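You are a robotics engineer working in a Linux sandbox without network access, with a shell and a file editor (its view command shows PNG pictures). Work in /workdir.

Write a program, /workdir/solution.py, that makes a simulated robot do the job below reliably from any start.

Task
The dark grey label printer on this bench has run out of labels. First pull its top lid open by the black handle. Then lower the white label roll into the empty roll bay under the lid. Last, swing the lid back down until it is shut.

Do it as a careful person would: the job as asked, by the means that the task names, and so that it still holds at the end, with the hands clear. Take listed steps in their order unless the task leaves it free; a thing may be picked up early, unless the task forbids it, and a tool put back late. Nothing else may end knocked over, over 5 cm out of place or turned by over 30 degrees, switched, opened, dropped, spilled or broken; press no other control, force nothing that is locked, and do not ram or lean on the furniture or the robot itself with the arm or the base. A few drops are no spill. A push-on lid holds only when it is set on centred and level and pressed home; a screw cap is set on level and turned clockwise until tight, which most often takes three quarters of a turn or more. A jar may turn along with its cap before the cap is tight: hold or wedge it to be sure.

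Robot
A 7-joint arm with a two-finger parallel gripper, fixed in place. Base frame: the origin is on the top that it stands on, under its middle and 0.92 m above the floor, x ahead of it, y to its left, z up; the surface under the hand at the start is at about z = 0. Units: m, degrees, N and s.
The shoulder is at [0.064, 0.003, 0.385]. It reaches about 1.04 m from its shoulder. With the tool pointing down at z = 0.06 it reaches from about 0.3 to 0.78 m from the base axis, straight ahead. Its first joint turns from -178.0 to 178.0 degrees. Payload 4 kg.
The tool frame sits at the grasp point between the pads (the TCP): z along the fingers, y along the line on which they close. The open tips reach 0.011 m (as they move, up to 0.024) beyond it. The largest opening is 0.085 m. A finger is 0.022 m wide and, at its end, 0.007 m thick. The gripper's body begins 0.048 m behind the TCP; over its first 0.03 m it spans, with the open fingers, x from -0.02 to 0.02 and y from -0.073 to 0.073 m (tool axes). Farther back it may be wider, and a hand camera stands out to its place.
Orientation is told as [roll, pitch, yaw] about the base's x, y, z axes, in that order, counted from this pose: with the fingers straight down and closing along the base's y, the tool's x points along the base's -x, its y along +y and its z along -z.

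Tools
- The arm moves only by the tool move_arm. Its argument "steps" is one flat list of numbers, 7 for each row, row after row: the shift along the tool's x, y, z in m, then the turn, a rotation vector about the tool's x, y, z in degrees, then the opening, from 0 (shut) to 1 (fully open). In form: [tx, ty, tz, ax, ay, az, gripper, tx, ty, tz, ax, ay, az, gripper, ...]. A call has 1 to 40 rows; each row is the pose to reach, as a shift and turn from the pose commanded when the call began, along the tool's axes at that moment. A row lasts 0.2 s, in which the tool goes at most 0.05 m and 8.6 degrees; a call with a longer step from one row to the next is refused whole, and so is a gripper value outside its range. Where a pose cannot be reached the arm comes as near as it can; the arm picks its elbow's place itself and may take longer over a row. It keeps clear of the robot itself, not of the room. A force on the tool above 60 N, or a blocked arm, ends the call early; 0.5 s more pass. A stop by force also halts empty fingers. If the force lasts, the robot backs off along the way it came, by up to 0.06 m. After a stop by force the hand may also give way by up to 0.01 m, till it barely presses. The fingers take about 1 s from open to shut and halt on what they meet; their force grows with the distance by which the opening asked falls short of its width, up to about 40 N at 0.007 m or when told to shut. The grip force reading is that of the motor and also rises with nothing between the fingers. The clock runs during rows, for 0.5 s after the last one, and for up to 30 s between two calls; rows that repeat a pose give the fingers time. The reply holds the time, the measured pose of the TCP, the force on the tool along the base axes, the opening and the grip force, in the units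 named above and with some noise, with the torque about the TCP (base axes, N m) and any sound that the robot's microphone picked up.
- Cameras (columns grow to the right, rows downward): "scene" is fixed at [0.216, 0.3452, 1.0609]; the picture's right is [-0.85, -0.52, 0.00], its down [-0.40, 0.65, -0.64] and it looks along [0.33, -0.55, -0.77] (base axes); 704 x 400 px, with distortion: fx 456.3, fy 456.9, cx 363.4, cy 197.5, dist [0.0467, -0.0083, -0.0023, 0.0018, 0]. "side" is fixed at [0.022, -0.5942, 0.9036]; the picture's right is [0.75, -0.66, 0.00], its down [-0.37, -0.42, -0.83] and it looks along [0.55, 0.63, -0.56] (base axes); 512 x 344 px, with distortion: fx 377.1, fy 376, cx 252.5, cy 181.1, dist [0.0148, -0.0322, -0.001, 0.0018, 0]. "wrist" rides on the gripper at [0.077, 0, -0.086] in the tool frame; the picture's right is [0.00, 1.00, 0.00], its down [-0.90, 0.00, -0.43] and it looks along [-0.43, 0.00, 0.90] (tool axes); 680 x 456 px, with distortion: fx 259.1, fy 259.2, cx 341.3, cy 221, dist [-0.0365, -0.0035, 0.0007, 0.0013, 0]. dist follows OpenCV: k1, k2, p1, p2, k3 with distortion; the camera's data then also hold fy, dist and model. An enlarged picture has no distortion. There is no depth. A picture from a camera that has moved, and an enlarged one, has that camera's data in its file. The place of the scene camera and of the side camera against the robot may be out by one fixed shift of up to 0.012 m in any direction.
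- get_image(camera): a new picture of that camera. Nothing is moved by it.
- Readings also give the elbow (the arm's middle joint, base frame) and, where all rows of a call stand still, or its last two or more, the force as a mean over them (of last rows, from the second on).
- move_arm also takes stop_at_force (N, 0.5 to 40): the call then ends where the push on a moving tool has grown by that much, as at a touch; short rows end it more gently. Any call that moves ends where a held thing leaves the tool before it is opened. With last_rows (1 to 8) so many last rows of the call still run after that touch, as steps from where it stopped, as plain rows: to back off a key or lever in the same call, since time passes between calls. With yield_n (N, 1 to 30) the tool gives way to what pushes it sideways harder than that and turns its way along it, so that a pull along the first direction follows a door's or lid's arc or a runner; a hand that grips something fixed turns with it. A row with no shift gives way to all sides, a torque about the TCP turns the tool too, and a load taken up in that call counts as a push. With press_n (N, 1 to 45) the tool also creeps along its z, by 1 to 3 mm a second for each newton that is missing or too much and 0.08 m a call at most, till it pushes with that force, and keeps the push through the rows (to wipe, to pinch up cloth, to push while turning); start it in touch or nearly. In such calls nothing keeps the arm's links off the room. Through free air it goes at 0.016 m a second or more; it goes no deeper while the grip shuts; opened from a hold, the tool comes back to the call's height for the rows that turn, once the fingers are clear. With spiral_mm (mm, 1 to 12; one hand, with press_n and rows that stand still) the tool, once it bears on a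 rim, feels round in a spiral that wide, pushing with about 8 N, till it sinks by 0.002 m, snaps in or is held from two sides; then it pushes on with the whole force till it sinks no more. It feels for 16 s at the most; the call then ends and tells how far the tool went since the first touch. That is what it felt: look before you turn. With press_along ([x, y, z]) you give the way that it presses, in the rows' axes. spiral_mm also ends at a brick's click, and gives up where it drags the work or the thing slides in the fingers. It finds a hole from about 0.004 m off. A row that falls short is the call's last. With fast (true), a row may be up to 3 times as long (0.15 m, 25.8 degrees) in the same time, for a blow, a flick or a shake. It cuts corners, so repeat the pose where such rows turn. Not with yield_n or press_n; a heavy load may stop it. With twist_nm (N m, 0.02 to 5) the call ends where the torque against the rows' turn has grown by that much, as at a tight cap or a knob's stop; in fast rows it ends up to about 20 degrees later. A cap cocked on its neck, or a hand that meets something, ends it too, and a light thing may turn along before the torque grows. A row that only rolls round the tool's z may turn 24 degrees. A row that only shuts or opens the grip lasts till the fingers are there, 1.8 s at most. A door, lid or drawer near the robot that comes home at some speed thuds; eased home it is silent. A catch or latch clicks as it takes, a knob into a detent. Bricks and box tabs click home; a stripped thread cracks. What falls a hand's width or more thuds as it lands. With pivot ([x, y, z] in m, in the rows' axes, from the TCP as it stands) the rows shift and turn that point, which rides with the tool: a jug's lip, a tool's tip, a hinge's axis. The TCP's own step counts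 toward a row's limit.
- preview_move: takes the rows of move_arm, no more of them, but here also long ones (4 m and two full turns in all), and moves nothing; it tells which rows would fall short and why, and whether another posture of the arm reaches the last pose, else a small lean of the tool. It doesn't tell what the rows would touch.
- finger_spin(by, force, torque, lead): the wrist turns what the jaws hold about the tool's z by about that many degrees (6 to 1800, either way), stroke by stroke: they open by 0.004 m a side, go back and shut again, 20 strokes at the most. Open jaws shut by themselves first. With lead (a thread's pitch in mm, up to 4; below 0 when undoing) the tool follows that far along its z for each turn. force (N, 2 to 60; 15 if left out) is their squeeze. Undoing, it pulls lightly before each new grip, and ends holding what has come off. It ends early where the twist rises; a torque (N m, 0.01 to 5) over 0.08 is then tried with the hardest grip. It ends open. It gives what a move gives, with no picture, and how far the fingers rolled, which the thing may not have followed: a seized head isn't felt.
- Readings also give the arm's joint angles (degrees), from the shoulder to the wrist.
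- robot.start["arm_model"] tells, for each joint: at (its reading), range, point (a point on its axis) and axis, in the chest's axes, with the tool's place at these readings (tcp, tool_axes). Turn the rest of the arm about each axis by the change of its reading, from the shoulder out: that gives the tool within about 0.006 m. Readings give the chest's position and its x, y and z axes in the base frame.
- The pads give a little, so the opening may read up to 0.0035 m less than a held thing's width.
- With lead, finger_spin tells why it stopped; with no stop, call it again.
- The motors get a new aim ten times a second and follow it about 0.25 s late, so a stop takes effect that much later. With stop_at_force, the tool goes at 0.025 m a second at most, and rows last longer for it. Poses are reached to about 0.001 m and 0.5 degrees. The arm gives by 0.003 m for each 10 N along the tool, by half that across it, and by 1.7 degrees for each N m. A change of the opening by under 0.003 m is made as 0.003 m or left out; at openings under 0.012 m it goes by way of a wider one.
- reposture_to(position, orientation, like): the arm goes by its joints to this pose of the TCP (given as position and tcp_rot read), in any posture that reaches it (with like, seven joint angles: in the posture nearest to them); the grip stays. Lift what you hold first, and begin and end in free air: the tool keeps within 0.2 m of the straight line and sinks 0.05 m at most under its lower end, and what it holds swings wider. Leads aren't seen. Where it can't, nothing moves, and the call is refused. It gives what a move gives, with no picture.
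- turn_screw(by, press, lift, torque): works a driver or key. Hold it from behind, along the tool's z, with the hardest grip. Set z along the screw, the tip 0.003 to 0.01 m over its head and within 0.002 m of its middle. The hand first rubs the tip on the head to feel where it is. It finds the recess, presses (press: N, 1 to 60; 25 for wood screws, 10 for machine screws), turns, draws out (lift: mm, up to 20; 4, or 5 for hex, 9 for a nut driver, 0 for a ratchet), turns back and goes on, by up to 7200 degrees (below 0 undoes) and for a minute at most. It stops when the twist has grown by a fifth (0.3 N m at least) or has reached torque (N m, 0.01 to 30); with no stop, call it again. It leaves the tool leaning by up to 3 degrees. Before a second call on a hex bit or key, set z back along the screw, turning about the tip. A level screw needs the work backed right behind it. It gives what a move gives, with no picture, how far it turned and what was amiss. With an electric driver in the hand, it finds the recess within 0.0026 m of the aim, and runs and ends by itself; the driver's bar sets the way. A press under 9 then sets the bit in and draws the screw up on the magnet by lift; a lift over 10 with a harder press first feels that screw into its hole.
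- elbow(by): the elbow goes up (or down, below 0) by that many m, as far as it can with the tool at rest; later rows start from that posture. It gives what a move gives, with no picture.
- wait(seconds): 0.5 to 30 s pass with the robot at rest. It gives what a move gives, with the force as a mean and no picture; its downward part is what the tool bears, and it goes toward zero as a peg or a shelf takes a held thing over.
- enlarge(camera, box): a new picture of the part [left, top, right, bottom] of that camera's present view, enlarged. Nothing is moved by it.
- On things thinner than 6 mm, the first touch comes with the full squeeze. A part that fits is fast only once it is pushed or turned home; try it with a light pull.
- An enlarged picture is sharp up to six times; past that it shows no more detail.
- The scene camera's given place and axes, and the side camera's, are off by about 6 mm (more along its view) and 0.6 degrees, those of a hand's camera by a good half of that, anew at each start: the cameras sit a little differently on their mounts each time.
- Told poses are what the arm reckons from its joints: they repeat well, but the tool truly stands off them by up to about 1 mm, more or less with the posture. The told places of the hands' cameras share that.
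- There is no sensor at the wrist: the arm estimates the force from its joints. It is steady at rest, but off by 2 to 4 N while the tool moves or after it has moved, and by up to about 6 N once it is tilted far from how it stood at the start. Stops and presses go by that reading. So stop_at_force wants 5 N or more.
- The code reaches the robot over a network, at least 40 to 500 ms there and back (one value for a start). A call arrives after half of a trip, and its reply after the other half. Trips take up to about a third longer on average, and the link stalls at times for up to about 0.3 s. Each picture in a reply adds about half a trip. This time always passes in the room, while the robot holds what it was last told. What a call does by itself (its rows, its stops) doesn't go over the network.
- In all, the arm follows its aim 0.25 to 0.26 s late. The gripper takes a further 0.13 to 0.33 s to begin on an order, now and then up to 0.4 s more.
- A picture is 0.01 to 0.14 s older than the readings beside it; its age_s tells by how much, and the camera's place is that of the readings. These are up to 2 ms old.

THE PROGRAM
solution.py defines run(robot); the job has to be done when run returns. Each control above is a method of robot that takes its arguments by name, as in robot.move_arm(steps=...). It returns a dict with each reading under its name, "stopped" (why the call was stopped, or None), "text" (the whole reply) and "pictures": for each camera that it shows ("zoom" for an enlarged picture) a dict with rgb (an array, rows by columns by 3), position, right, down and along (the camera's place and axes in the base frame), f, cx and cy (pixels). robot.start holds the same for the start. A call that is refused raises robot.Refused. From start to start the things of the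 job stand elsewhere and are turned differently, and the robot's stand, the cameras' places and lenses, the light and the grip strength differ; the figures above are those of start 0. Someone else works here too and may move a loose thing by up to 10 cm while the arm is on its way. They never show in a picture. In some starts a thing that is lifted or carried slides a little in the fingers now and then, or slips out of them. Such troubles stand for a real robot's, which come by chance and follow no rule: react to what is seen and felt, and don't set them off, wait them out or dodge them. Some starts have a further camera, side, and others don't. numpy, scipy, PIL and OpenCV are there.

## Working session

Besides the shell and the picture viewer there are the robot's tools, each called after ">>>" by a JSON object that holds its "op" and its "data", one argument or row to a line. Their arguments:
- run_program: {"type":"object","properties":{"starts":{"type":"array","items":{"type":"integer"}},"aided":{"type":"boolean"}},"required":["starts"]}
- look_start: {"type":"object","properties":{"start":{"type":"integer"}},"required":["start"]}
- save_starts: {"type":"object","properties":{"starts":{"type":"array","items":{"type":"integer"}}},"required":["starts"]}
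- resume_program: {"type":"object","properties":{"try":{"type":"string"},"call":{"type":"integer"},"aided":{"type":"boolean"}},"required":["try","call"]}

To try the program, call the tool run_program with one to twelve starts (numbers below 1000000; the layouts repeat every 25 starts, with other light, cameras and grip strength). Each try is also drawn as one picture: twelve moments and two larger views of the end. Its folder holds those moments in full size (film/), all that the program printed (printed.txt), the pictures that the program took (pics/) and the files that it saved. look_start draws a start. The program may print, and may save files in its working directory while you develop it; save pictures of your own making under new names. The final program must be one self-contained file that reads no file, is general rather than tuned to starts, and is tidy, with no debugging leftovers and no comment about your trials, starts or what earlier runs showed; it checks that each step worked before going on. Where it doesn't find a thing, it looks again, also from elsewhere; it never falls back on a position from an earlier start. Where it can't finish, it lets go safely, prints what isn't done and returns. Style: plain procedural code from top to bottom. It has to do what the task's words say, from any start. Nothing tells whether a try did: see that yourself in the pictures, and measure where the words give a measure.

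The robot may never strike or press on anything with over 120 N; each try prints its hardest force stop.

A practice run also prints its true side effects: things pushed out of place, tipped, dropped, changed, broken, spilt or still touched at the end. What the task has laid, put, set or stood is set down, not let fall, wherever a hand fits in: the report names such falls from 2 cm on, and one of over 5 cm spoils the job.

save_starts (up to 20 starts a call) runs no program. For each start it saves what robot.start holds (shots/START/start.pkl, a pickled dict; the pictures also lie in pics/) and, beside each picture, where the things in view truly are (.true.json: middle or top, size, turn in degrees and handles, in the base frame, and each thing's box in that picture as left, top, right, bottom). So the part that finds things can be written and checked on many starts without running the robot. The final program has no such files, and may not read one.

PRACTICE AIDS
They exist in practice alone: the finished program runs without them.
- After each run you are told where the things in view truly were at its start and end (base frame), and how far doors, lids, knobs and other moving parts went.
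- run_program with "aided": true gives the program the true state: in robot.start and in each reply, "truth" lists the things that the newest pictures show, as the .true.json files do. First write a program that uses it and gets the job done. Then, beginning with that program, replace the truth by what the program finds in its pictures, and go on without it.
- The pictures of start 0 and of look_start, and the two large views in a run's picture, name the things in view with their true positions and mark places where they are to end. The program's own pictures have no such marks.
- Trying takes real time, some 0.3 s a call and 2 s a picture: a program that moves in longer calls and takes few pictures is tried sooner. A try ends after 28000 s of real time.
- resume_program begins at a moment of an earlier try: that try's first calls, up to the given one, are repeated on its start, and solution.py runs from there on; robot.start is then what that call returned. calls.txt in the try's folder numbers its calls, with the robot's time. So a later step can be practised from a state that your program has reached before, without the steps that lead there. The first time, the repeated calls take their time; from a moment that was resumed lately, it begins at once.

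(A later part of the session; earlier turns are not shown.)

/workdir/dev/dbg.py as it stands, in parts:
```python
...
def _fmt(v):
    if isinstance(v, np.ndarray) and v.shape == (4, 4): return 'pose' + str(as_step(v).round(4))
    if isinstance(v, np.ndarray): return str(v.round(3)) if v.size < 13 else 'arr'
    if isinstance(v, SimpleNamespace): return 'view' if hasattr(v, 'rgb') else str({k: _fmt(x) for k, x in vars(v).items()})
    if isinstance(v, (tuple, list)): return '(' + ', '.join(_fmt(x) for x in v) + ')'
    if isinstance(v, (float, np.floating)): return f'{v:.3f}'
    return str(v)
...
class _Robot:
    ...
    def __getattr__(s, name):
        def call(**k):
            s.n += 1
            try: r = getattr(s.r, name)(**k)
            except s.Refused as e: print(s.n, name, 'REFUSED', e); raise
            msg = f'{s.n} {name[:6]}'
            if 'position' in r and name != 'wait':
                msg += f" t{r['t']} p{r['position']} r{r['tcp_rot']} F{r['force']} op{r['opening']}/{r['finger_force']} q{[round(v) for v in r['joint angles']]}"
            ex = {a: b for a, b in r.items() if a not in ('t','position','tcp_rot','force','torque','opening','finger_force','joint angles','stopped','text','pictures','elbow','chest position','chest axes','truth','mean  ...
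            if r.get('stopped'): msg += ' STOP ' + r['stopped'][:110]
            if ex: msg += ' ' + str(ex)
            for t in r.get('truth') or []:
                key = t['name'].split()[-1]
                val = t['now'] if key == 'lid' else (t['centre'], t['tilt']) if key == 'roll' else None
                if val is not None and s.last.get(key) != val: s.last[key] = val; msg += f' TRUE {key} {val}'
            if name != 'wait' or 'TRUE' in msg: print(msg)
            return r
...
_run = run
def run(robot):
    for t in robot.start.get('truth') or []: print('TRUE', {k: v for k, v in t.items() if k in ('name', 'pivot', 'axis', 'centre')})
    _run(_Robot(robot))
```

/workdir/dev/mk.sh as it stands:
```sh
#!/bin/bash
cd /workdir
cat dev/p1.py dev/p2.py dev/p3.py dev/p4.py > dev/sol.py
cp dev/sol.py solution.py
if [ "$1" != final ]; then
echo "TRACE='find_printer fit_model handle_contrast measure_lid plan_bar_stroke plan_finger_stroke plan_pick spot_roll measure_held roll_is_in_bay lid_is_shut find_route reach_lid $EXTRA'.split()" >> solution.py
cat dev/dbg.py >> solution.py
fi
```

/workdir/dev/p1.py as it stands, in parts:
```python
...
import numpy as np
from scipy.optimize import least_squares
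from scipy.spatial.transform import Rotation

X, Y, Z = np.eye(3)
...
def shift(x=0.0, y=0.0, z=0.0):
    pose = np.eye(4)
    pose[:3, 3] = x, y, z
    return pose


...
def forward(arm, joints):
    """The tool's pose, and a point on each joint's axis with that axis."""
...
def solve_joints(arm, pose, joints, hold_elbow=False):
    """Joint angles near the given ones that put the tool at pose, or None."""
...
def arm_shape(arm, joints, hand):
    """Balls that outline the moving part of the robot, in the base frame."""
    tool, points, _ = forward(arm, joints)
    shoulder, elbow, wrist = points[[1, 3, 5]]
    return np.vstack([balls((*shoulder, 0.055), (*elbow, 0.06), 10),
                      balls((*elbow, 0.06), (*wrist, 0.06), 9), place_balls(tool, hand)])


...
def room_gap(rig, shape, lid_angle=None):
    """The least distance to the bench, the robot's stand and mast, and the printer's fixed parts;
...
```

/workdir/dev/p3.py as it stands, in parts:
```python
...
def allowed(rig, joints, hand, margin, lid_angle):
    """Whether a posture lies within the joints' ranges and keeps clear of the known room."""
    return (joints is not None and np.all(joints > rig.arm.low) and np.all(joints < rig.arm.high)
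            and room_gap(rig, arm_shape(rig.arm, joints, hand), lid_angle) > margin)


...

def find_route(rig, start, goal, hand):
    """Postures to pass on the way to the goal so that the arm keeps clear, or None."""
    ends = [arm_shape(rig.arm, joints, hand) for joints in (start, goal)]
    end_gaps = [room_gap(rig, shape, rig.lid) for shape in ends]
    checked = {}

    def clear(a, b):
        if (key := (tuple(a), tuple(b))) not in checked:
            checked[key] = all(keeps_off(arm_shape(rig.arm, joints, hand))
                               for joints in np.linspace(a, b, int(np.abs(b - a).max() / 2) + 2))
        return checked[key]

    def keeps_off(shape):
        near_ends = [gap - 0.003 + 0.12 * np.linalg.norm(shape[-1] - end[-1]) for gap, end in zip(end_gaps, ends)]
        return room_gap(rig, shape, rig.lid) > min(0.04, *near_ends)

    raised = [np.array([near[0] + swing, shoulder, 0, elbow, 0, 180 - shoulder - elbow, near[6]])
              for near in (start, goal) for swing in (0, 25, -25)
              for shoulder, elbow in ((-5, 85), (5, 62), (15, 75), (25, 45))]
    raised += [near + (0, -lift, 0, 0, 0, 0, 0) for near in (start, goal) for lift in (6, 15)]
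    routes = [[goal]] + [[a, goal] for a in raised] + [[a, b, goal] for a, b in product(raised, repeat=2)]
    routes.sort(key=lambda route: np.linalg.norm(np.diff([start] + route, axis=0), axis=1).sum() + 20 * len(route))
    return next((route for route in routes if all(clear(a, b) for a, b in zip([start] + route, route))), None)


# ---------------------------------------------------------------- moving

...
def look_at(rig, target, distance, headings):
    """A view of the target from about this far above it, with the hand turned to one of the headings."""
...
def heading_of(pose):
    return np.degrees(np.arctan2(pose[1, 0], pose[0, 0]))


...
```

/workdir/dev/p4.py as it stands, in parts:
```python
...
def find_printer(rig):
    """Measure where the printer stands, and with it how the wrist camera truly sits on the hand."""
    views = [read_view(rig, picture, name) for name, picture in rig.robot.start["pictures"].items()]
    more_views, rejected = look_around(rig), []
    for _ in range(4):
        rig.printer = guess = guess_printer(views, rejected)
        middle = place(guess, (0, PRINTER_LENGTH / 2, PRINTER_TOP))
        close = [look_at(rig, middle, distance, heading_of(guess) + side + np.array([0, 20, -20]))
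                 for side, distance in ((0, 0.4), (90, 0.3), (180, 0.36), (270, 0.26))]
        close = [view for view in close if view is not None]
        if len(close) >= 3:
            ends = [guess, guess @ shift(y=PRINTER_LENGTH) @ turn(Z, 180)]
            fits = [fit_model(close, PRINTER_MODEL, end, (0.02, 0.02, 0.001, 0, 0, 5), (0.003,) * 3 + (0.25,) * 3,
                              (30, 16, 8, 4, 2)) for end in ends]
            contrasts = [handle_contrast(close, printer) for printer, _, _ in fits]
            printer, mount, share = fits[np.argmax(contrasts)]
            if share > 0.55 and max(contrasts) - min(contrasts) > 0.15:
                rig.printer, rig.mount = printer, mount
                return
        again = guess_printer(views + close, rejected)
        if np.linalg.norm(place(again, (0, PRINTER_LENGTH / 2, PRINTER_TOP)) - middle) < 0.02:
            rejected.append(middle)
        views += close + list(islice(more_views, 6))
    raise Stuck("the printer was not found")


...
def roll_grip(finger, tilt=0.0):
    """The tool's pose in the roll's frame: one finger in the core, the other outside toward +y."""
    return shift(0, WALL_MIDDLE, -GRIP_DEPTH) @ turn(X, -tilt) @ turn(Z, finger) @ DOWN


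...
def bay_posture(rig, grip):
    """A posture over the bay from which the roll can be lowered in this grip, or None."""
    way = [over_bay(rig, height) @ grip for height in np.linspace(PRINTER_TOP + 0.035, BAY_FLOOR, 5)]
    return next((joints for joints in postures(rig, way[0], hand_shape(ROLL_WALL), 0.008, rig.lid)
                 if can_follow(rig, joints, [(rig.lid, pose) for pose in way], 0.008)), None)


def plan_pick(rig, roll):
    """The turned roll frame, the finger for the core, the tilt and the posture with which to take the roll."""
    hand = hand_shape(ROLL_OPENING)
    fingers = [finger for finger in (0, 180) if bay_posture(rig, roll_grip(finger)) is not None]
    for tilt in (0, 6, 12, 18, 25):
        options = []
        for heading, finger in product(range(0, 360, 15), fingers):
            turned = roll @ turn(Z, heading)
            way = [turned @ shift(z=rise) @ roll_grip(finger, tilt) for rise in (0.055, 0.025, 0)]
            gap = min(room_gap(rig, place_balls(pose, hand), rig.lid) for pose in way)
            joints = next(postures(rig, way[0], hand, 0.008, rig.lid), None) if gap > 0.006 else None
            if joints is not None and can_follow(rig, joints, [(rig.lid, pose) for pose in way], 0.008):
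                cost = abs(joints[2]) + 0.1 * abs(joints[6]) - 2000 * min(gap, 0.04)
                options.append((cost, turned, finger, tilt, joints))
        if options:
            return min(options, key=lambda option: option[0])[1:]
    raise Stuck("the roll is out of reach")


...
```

>>> {"op": "run_program", "data": {
  "starts": [0],
  "aided": true
}}

```text
start 0: the program ran to its end; ended at 96 s after 45 calls; force stops 0; side effects: printer far roll is still touched; picture: runs/011_start0/film.png
truly, at the start (base frame, m): invoice label printer lid middle [0.65, -0.08, 0.261], turned to -0.0 degrees (shut 0.0, open 100.0); label roll middle [0.423, -0.077, 0.052], turned 135.0 degrees
truly, at the end (base frame, m): invoice label printer lid middle [0.65, -0.216, 0.41], turned to 91.9 degrees (shut 0.0, open 100.0); label roll middle [0.422, -0.078, 0.107], turned 135.0 degrees; invoice label printer print button middle [0.65, 0.221, 0.151], slid to -0.0 (shut 0.0, open 0.004)
truly, parts that move: invoice label printer lid turns from 0 (shut) to 100 (open) degrees: -0 at the start, -0 to 91.9 on the way, 91.9 at the end; invoice label printer print button slides from 0 (shut) to 4 (open) mm: -0 at the start, -0 to -0 on the way, -0 at the end; invoice label printer power switch turns from 0 (shut) to 90 (open) degrees: -0 at the start, -0 to -0 on the way, -0 at the end
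  19.5 -30.2 105.9  17.8], [-10.108  15.      0.     75.      0.     90.     -8.753], [-10.108  15.485   0.    117.755  -0.009  46.761  -8.753])
30 repost t74.8 p[0.5721, -0.2406, 0.7098] r[-30.2, 35.5, 166.3] F[-1.9, -1.2, -2.0] op0.0562/0.1 q[-52, 34, -23, 19, -30, 106, 17]
31 repost t76.8 p[0.5699, -0.1262, 0.581] r[-18.3, 12.5, 164.5] F[-1.8, -1.4, -1.6] op0.0562/0.0 q[-32, 24, -12, 48, -15, 98, 4]
32 repost t78.8 p[0.4765, -0.0724, 0.4823] r[0.1, 0.0, 161.0] F[-0.8, -1.5, -1.4] op0.0562/0.1 q[-10, 15, 0, 75, 0, 90, -9]
33 repost t81.7 p[0.3959, -0.0584, 0.2654] r[0.1, 0.0, 161.0] F[-0.3, -0.3, -0.2] op0.0562/0.1 q[-10, 15, 0, 118, 0, 47, -9]
35 get_im {'taken': ''}
# spot_roll -> [ 0.422 -0.082  0.104]
# fit_model -> (pose[ 0.4217 -0.0776  0.1035  0.      0.      0.    ], pose[0. 0. 0. 0. 0. 0.], 1.000)
# plan_pick -> (pose[  0.4217  -0.0776   0.1035   0.       0.     120.    ], 0, 0, [-16.317  31.058   0.    125.068  -0.015  23.873 -43.667])
# find_route -> ([-10.2   0.5  -0.3 117.8   0.3  46.8  -9.3], [-16.317  31.058   0.    125.068  -0.015  23.873 -43.667])
36 repost t84.7 p[0.4144, -0.0611, 0.3576] r[-2.3, 14.6, 160.7] F[-2.5, 0.9, -2.3] op0.0562/0.2 q[-10, 1, 0, 118, 0, 47, -9]
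37 repost t87.2 p[0.3907, -0.0952, 0.1483] r[0.0, 0.0, 119.7] F[-1.3, -0.5, 0.2] op0.0562/0.0 q[-16, 31, 0, 125, 0, 24, -44]
39 get_im {'taken': ''}
# spot_roll -> None
# fit_model -> (pose[ 0.4212 -0.0777  0.1023  0.      0.      0.    ], pose[0. 0. 0. 0. 0. 0.], 0.889)
40 move_a t89.3 p[0.3903, -0.095, 0.1316] r[0.0, 0.0, 119.8] F[-1.3, -1.3, -0.7] op0.0562/0.0 q[-16, 34, 0, 126, -1, 21, -43]
41 move_a t91.5 p[0.3906, -0.0957, 0.0924] r[0.0, 0.1, 119.8] F[-0.5, -0.7, 0.1] op0.0562/0.1 q[-16, 40, 0, 126, -1, 14, -43]
42 move_a t93.3 p[0.3908, -0.0954, 0.0925] r[-0.1, 0.1, 119.9] F[1.1, 0.4, 0.7] op0.0389/40.3 q[-16, 40, 0, 126, -1, 14, -43] TRUE roll ([0.423, -0.078, 0.052], 0)
43 move_a t94.9 p[0.3908, -0.0953, 0.1475] r[0.3, 0.1, 119.8] F[-1.1, -0.3, -7.7] op0.0389/39.7 q[-15, 31, 1, 125, -1, 24, -43] TRUE roll ([0.422, -0.078, 0.107], 0)
45 get_im {'taken': ''}
# fit_model -> (pose[  0.4196  -0.0785   0.157   -0.0697   0.0301 119.7999], pose[0. 0. 0. 0. 0. 0.], 0.873)
# measure_held -> True
#   held pose[-0.0002 -0.0336 -0.0095  0.3074 -0.0376 -0.    ]
# find_route -> None
# find_route -> None
# find_route -> None
# find_route -> None
# find_route -> None
# find_route -> None
Stopped: the roll did not get into the bay. Not done: put the roll in the bay, shut the lid.
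```

```bash
cd /workdir; head -48 runs/011_start0/printed.txt | cut -c1-260
```

```text
TRUE {'name': 'invoice label printer lid', 'centre': [0.65, -0.08, 0.261], 'axis': [1.0, 0.0, 0.0], 'pivot': [0.65, -0.22, 0.27]}
TRUE {'name': 'label roll', 'centre': [0.423, -0.077, 0.052]}
# find_route -> ([  18.841   30.079   50.      41.573  -28.305  104.049 -165.547])
1 repost t6.4 p[0.3818, 0.0846, 0.683] r[9.6, 7.1, -120.4] F[-1.2, -1.6, -2.1] op0.0851/0.0 q[89, 0, 76, 55, 1, 113, 46] TRUE lid -0.0 TRUE roll ([0.423, -0.077, 0.052], 0)
2 repost t12.4 p[0.4763, 0.0905, 0.665] r[-12.2, 9.6, 119.1] F[-2.6, -1.8, -0.9] op0.0851/0.0 q[55, 15, 62, 48, -13, 108, -61]
3 repost t18.5 p[0.6066, -0.0093, 0.5775] r[-0.4, -12.1, 0.2] F[-1.2, 0.3, -1.2] op0.0851/0.0 q[19, 30, 50, 42, -28, 104, -165]
5 get_im {'taken': ''}
# find_route -> ([  2.282  44.36    0.     26.155  -0.005 109.483 -92.278])
6 repost t22.3 p[0.6294, 0.016, 0.5196] r[-4.2, -1.3, 46.7] F[-1.0, -1.6, -0.9] op0.0851/0.2 q[11, 37, 25, 34, -14, 107, -129]
7 repost t24.9 p[0.6499, 0.0243, 0.4804] r[0.1, 0.1, 89.9] F[-1.8, -1.4, -0.2] op0.0851/0.1 q[2, 44, 0, 26, 0, 110, -92]
9 get_im {'taken': ''}
# find_route -> ([-1.223 18.378  0.    62.946 -0.058 86.67   1.227])
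10 repost t31.6 p[0.5676, -0.0095, 0.5294] r[0.1, 11.9, -180.0] F[-2.4, -0.1, -1.4] op0.0851/0.1 q[-2, 18, -2, 63, 0, 87, 1]
12 get_im {'taken': ''}
# find_route -> ([-5.046 42.168  0.    37.911 -0.005 99.915 95.05 ])
13 repost t38.4 p[0.6503, -0.0504, 0.4408] r[0.1, 0.0, -90.0] F[-1.7, -1.0, -0.9] op0.0851/0.0 q[-5, 42, 0, 38, 0, 100, 95]
15 get_im {'taken': ''}
# fit_model -> (pose[ 0.6495 -0.2206  0.0001  0.      0.      0.1385], pose[ 0.0025  0.0017 -0.0009 -0.0509  0.1079  0.0509], 0.845)
# fit_model -> (pose[   0.6485    0.2065   -0.       -0.       -0.     -179.8659], pose[ 0.0026  0.0012 -0.0009 -0.0872  0.0894  0.0216], 0.642)
# handle_contrast -> 0.575
# handle_contrast -> -0.008
# find_printer -> None [1.6s]
#   printer pose[ 0.6495 -0.2206  0.0001  0.      0.      0.1385] mount pose[ 0.0025  0.0017 -0.0009 -0.0509  0.1079  0.0509]
# plan_bar_stroke -> {'hold': '<function bar_hold.<locals>.<lambda> at 0x7f506bd1ff60>', 'width': '0.021', 'joints': '[ 25.849  25.802   0.     98.51   52.162  50.225 -50.387]', 'end': '92', 'tip_over': '0', 'start': '0.000'}
16 move_a t42.5 p[0.6503, -0.0504, 0.4409] r[0.1, 0.0, -90.0] F[-1.7, -1.1, -0.9] op0.0207/0.1 q[-5, 42, 0, 38, 0, 100, 95]
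# find_route -> ([ 25.849  19.802   0.     98.51   52.162  50.225 -50.387], [ 25.849  25.802   0.     98.51   52.162  50.225 -50.387])
17 repost t47.0 p[0.637, -0.0264, 0.417] r[25.5, -5.4, -142.9] F[-0.7, -1.0, -1.8] op0.0207/0.0 q[11, 31, 2, 68, 25, 75, 23]
18 repost t51.5 p[0.6131, 0.0613, 0.4089] r[32.6, 31.6, -164.1] F[-1.9, -0.8, -2.1] op0.0207/0.1 q[27, 20, 1, 99, 52, 50, -50]
19 repost t52.5 p[0.6127, 0.0609, 0.3539] r[34.0, 25.9, -163.5] F[-1.7, -0.2, -2.3] op0.0207/0.0 q[27, 26, 1, 99, 52, 50, -51]
20 move_a t53.3 p[0.6126, 0.0609, 0.3536] r[33.9, 25.8, -163.5] F[-1.5, -0.3, -2.3] op0.0207/0.1 q[27, 26, 1, 99, 52, 50, -50]
21 move_a t56.2 p[0.6423, 0.0346, 0.3087] r[33.9, 25.8, -163.5] F[-0.6, -0.5, 0.1] op0.0207/0.0 q[24, 31, 4, 99, 56, 42, -53]
# reach_lid -> True
22 move_a t57.6 p[0.6423, 0.0347, 0.309] r[34.0, 26.1, -163.8] F[-1.2, -0.3, 0.8] op0.01/39.5 q[24, 31, 4, 99, 56, 42, -54]
23 move_a t66.2 p[0.6428, -0.2636, 0.5284] r[-40.9, 22.9, 161.0] F[-2.5, 3.6, -3.7] op0.01/39.4 q[-51, 46, -22, 33, -30, 95, 21] TRUE lid 91.8
24 move_a t67.8 p[0.6428, -0.2639, 0.5285] r[-40.9, 22.8, 160.9] F[-2.2, -0.4, -2.3] op0.0211/0.0 q[-51, 46, -22, 33, -30, 95, 21] TRUE lid 91.9
25 move_a t70.0 p[0.6131, -0.2944, 0.5685] r[-40.6, 23.6, 161.0] F[-1.0, 0.4, -1.2] op0.0211/0.0 q[-52, 49, -22, 20, -30, 106, 18]
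27 get_im {'taken': ''}
# fit_model -> (pose[ 0.6495 -0.2206  0.2701 92.105   0.1113  0.1073], pose[0. 0. 0. 0. 0. 0.], 0.616)
# measure_lid -> 92.105
28 move_a t72.8 p[0.6131, -0.2941, 0.5686] r[-40.6, 23.6, 161.1] F[-1.1, 0.6, -0.9] op0.0562/0.1 q[-52, 49, -22, 20, -30, 106, 18]
29 get_im {'taken': ''}
# spot_roll -> [ 0.436 -0.072  0.104]
# find_route -> ([-52.5  34.2 -22.3  19.5 -30.2 105.9  17.8], [-10.108  15.      0.     75.      0.     90.     -8.753], [-10.108  15.485   0.    117.755  -0.009  46.761  -8.753])
30 repost t74.8 p[0.5721, -0.2406, 0.7098] r[-30.2, 35.5, 166.3] F[-1.9, -1.2, -2.0] op0.0562/0.1 q[-52, 34, -23, 19, -30, 106, 17]
31 repost t76.8 p[0.5699, -0.1262, 0.581] r[-18.3, 12.5, 164.5] F[-1.8, -1.4, -1.6] op0.0562/0.0 q[-32, 24, -12, 48, -15, 98, 4]
32 repost t78.8 p[0.4765, -0.0724, 0.4823] r[0.1, 0.0, 161.0] F[-0.8, -1.5, -1.4] op0.0562/0.1 q[-10, 15, 0, 75, 0, 90, -9]
33 repost t81.7 p[0.3959, -0.0584, 0.2654] r[0.1, 0.0, 161.0] F[-0.3, -0.3, -0.2] op0.0562/0.1 q[-10, 15, 0, 118, 0, 47, -9]
35 get_im {'taken': ''}
```

View /workdir/runs/011_start0/film.png

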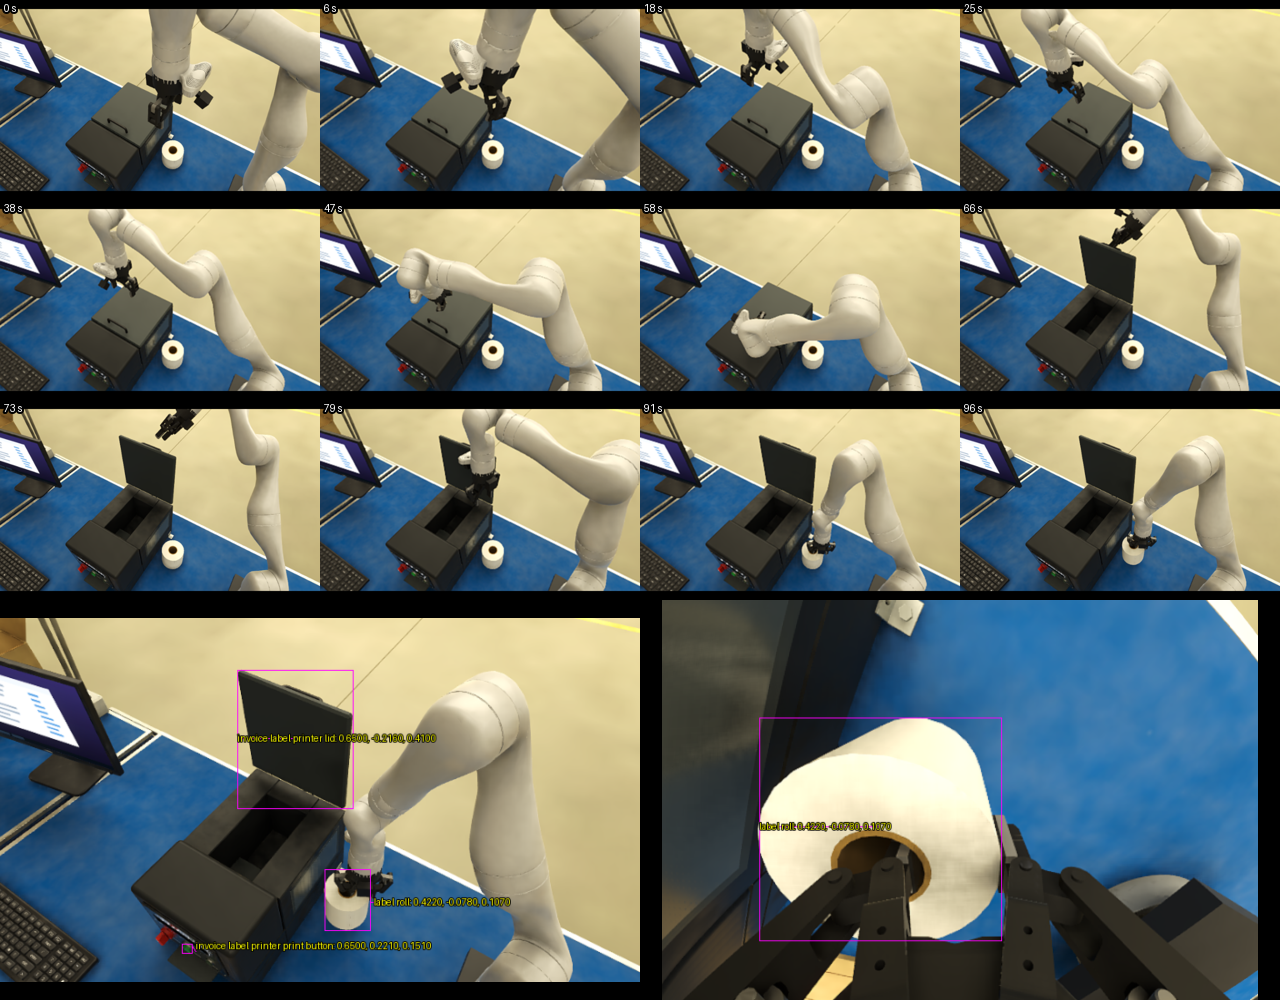

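```bash
cd /workdir; python3 - <<'E'
s=open('dev/p3.py').read()
a=s.index("def find_route"); b=s.index("# ---------------------------------------------------------------- moving")
s=s[:a]+'''def strain(joints):
    """How awkward a posture is: the elbow swung out, or joints near their ends."""
    return abs(joints[2]) + np.maximum(np.abs(joints) - (120, 90, 90, 125, 90, 100, 110), 0).sum()


def way_points(rig, joints):
    """Postures that may serve to get away from this one: with the tool lifted, and with the arm drawn up."""
    tool = forward(rig.arm, joints)[0]
    lifted = [solve_joints(rig.arm, shift(x, y, z) @ tool, joints) for z in (0.07, 0.17, 0.3)
              for x, y in ((0, 0), (0.05, 0), (-0.05, 0), (0, 0.05), (0, -0.05))]
    lifted += [joints - (0, lift, 0, 0, 0, 0, 0) for lift in (6, 15)]
    drawn_up = [np.array([joints[0] + swing, shoulder, 0, elbow, 0, 180 - shoulder - elbow, joints[6]])
                for swing in (0, 25, -25) for shoulder, elbow in ((-8, 88), (8, 60), (15, 75), (25, 45))]
    return lifted + drawn_up


def find_route(rig, start, goal, hand):
    """Postures to pass on the way to the goal so that the arm keeps clear, or None."""
    ends = [arm_shape(rig.arm, joints, hand) for joints in (start, goal)]
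    end_gaps = [room_gap(rig, shape, rig.lid) for shape in ends]

    def keeps_off(joints):
        shape = arm_shape(rig.arm, joints, hand)
        near_ends = [gap - 0.003 + 0.12 * np.linalg.norm(shape[-1] - end[-1]) for gap, end in zip(end_gaps, ends)]
        return room_gap(rig, shape, rig.lid) > min(0.04, *near_ends)

    def clear(a, b):
        line = np.linspace(a, b, int(np.abs(b - a).max() / 2) + 2)
        return all(map(keeps_off, line[4::8])) and all(map(keeps_off, line))

    if clear(start, goal):
        return [goal]
    nodes = np.array([start, goal] + [joints for joints in way_points(rig, start) + way_points(rig, goal)
                                      if allowed(rig, joints, hand, 0, rig.lid) and keeps_off(joints)])
    lengths, passed = np.linalg.norm(nodes[:, None] - nodes, axis=2) + 20, set()
    while (onward := dijkstra(lengths, indices=1, return_predecessors=True)[1])[0] >= 0:
        route = [0]
        while route[-1] != 1:
            route.append(onward[route[-1]])
        for a, b in zip(route, route[1:]):
            if (a, b) not in passed and not clear(nodes[a], nodes[b]):
                lengths[a, b] = lengths[b, a] = np.inf
                break
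            passed.add((a, b))
        else:
            return nodes[route[1:]]
    return None


'''+s[b:]
open('dev/p3.py','w').write(s)
s=open('dev/p1.py').read()
s=s.replace("from scipy.optimize import least_squares\n","from scipy.optimize import least_squares\nfrom scipy.sparse.csgraph import dijkstra\n")
open('dev/p1.py','w').write(s)
s=open('dev/p4.py').read()
s=s.replace("""        close = [look_at(rig, middle, distance, heading_of(guess) + side + np.array([0, 20, -20]))
                 for side, distance in ((0, 0.4), (90, 0.3), (180, 0.36), (270, 0.26))]
""","""        inward = np.degrees(np.arctan2(-middle[1], -middle[0]))
        rolls = np.copysign(1, rig.now["joint angles"][6]) * np.array([135, 45, -45, -135])
        close = [look_at(rig, middle, distance, [inward - roll])
                 for roll, distance in zip(rolls, (0.38, 0.28, 0.38, 0.28))]
""")
s=s.replace("""    fingers = [finger for finger in (0, 180) if bay_posture(rig, roll_grip(finger)) is not None]
""","""    at_bay = {finger: bay_posture(rig, roll_grip(finger)) for finger in (0, 180)}
    fingers = [finger for finger, joints in at_bay.items() if joints is not None]
""")
s=s.replace("cost = abs(joints[2]) + 0.1 * abs(joints[6]) - 2000 * min(gap, 0.04)","cost = strain(joints) + strain(at_bay[finger]) + 0.1 * abs(joints[6]) - 2000 * min(gap, 0.04)")
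open('dev/p4.py','w').write(s)
s=open('dev/dbg.py').read()
s=s.replace("if name != 'wait' or 'TRUE' in msg: print(msg)","if name not in ('wait','get_image') or 'TRUE' in msg: print(msg)")
s=s.replace("return str(v.round(3)) if v.size < 13 else 'arr'","return (str(v.round(3)) if v.size < 7 else str(v.round().astype(int).tolist())) if v.size < 50 else 'arr'")
s=s.replace("str({k: _fmt(x) for k, x in vars(v).items()})","str({k: ({n: round(float(c.cell_contents)) for n, c in zip(x.__code__.co_freevars, x.__closure__) if n in ('lean', 'tilt', 'side')} if k == 'hold' else _fmt(x)) for k, x in vars(v).items()})")
s=s.replace("    _run(_Robot(robot))","    _run(_Robot(robot))\n    for _ in range(14): print('.' * 250)")
open('dev/dbg.py','w').write(s)
E
dev/mk.sh; python3 dev/t2.py 0 1 2 12 | grep pick
```

```text
    pick 60 (180, 0, array([-10.,  31.,   0., 126.,  -0.,  23.,  70.])) [-6. 41.  0. 47. -0. 92.  6.]
    pick -75 (180, 0, array([-25.,  28.,   0., 135.,   0.,  18., -50.])) [44. 44.  0. 42.  0. 94.  1.]
    pick -75 (180, 0, array([ 12.,  28.,   0., 132.,  -0.,  20., -87.])) [22. 34.  0. 60.  0. 86. 23.]
    pick -15 (180, 0, array([  9.,  28.,   0., 133.,  -0.,  19., -24.])) [38. 36.  0. 57.  0. 87.  7.]
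```

>>> {"op": "run_program", "data": {
  "starts": [0,3,6,11],
  "aided": true
}}

```text
start 0: the program ran to its end; ended at 188 s after 89 calls; force stops 0; side effects: none; picture: runs/012_start0/film.png
truly, at the start (base frame, m): invoice label printer lid middle [0.65, -0.08, 0.261], turned to -0.0 degrees (shut 0.0, open 100.0); label roll middle [0.423, -0.077, 0.052], turned 135.0 degrees
truly, at the end (base frame, m): invoice label printer lid middle [0.65, -0.08, 0.261], turned to -0.0 degrees (shut 0.0, open 100.0); label roll middle [0.651, -0.093, 0.142], turned 75.0 degrees; invoice label printer print button middle [0.65, 0.221, 0.151], slid to -0.0 (shut 0.0, open 0.004); invoice label printer power switch middle [0.712, 0.228, 0.151], turned to -0.0 degrees (shut 0.0, open 90.0)
truly, parts that move: invoice label printer lid turns from 0 (shut) to 100 (open) degrees: -0 at the start, -0 to 91.8 on the way, -0 at the end; invoice label printer print button slides from 0 (shut) to 4 (open) mm: -0 at the start, -0 to -0 on the way, -0 at the end; invoice label printer power switch turns from 0 (shut) to 90 (open) degrees: -0 at the start, -0 to -0 on the way, -0 at the end
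................................................................................................................................................................................................................................................
..........................................................................................................................................................................................................................................................
..........................................................................................................................................................................................................................................................
..........................................................................................................................................................................................................................................................
..........................................................................................................................................................................................................................................................
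..........................................................................................................................................................................................................................................................
..........................................................................................................................................................................................................................................................
..........................................................................................................................................................................................................................................................
..........................................................................................................................................................................................................................................................
..........................................................................................................................................................................................................................................................

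start 3: the program ran to its end; ended at 227 s after 120 calls; force stops 0; side effects: none; picture: runs/012_start3/film.png
truly, at the start (base frame, m): invoice label printer lid middle [0.445, 0.304, 0.261], turned to -0.0 degrees (shut 0.0, open 100.0); label roll middle [0.685, 0.15, 0.052], turned -170.0 degrees
truly, at the end (base frame, m): invoice label printer lid middle [0.495, 0.353, 0.391], turned to 63.3 degrees (shut 0.0, open 100.0); label roll middle [0.454, 0.311, 0.142], turned 131.0 degrees
truly, parts that move: invoice label printer lid turns from 0 (shut) to 100 (open) degrees: -0 at the start, -0 to 90.9 on the way, 63.3 at the end
................................................................................................................................................................................................................................................
..........................................................................................................................................................................................................................................................
..........................................................................................................................................................................................................................................................
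..........................................................................................................................................................................................................................................................
..........................................................................................................................................................................................................................................................
..........................................................................................................................................................................................................................................................
..........................................................................................................................................................................................................................................................
..........................................................................................................................................................................................................................................................
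..........................................................................................................................................................................................................................................................
..........................................................................................................................................................................................................................................................

start 6: the program ran to its end; ended at 268 s after 124 calls; force stops 0; side effects: none; picture: runs/012_start6/film.png
truly, at the start (base frame, m): invoice label printer lid middle [0.516, -0.233, 0.261], turned to -0.0 degrees (shut 0.0, open 100.0); label roll middle [0.008, -0.814, 0.052], turned -9.0 degrees
truly, at the end (base frame, m): invoice label printer lid middle [0.568, -0.285, 0.393], turned to 65.1 degrees (shut 0.0, open 100.0); label roll middle [0.525, -0.241, 0.142], turned 64.0 degrees
truly, parts that move: invoice label printer lid turns from 0 (shut) to 100 (open) degrees: -0 at the start, -0 to 90.1 on the way, 65.1 at the end
................................................................................................................................................................................................................................................
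..........................................................................................................................................................................................................................................................
..........................................................................................................................................................................................................................................................
..........................................................................................................................................................................................................................................................
..........................................................................................................................................................................................................................................................
..........................................................................................................................................................................................................................................................
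..........................................................................................................................................................................................................................................................
..........................................................................................................................................................................................................................................................
..........................................................................................................................................................................................................................................................
..........................................................................................................................................................................................................................................................

start 11: the program ran to its end; ended at 198 s after 94 calls; force stops 0; side effects: none; picture: runs/012_start11/film.png
truly, at the start (base frame, m): invoice label printer lid middle [0.304, 0.516, 0.261], turned to -0.0 degrees (shut 0.0, open 100.0); label roll middle [0.837, -0.06, 0.052], turned -60.0 degrees
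truly, at the end (base frame, m): invoice label printer lid middle [0.304, 0.516, 0.261], turned to -0.0 degrees (shut 0.0, open 100.0); label roll middle [0.312, 0.524, 0.142], turned -47.0 degrees; invoice label printer power switch middle [0.042, 0.342, 0.151], turned to -0.0 degrees (shut 0.0, open 90.0)
truly, parts that move: invoice label printer lid turns from 0 (shut) to 100 (open) degrees: -0 at the start, -0 to 90.3 on the way, -0 at the end; invoice label printer print button slides from 0 (shut) to 4 (open) mm: -0 at the start, -0 to -0 on the way, -0 at the end; invoice label printer power switch turns from 0 (shut) to 90 (open) degrees: -0 at the start, -0 to -0 on the way, -0 at the end
................................................................................................................................................................................................................................................
..........................................................................................................................................................................................................................................................
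..........................................................................................................................................................................................................................................................
..........................................................................................................................................................................................................................................................
..........................................................................................................................................................................................................................................................
..........................................................................................................................................................................................................................................................
..........................................................................................................................................................................................................................................................
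..........................................................................................................................................................................................................................................................
..........................................................................................................................................................................................................................................................
..........................................................................................................................................................................................................................................................
```

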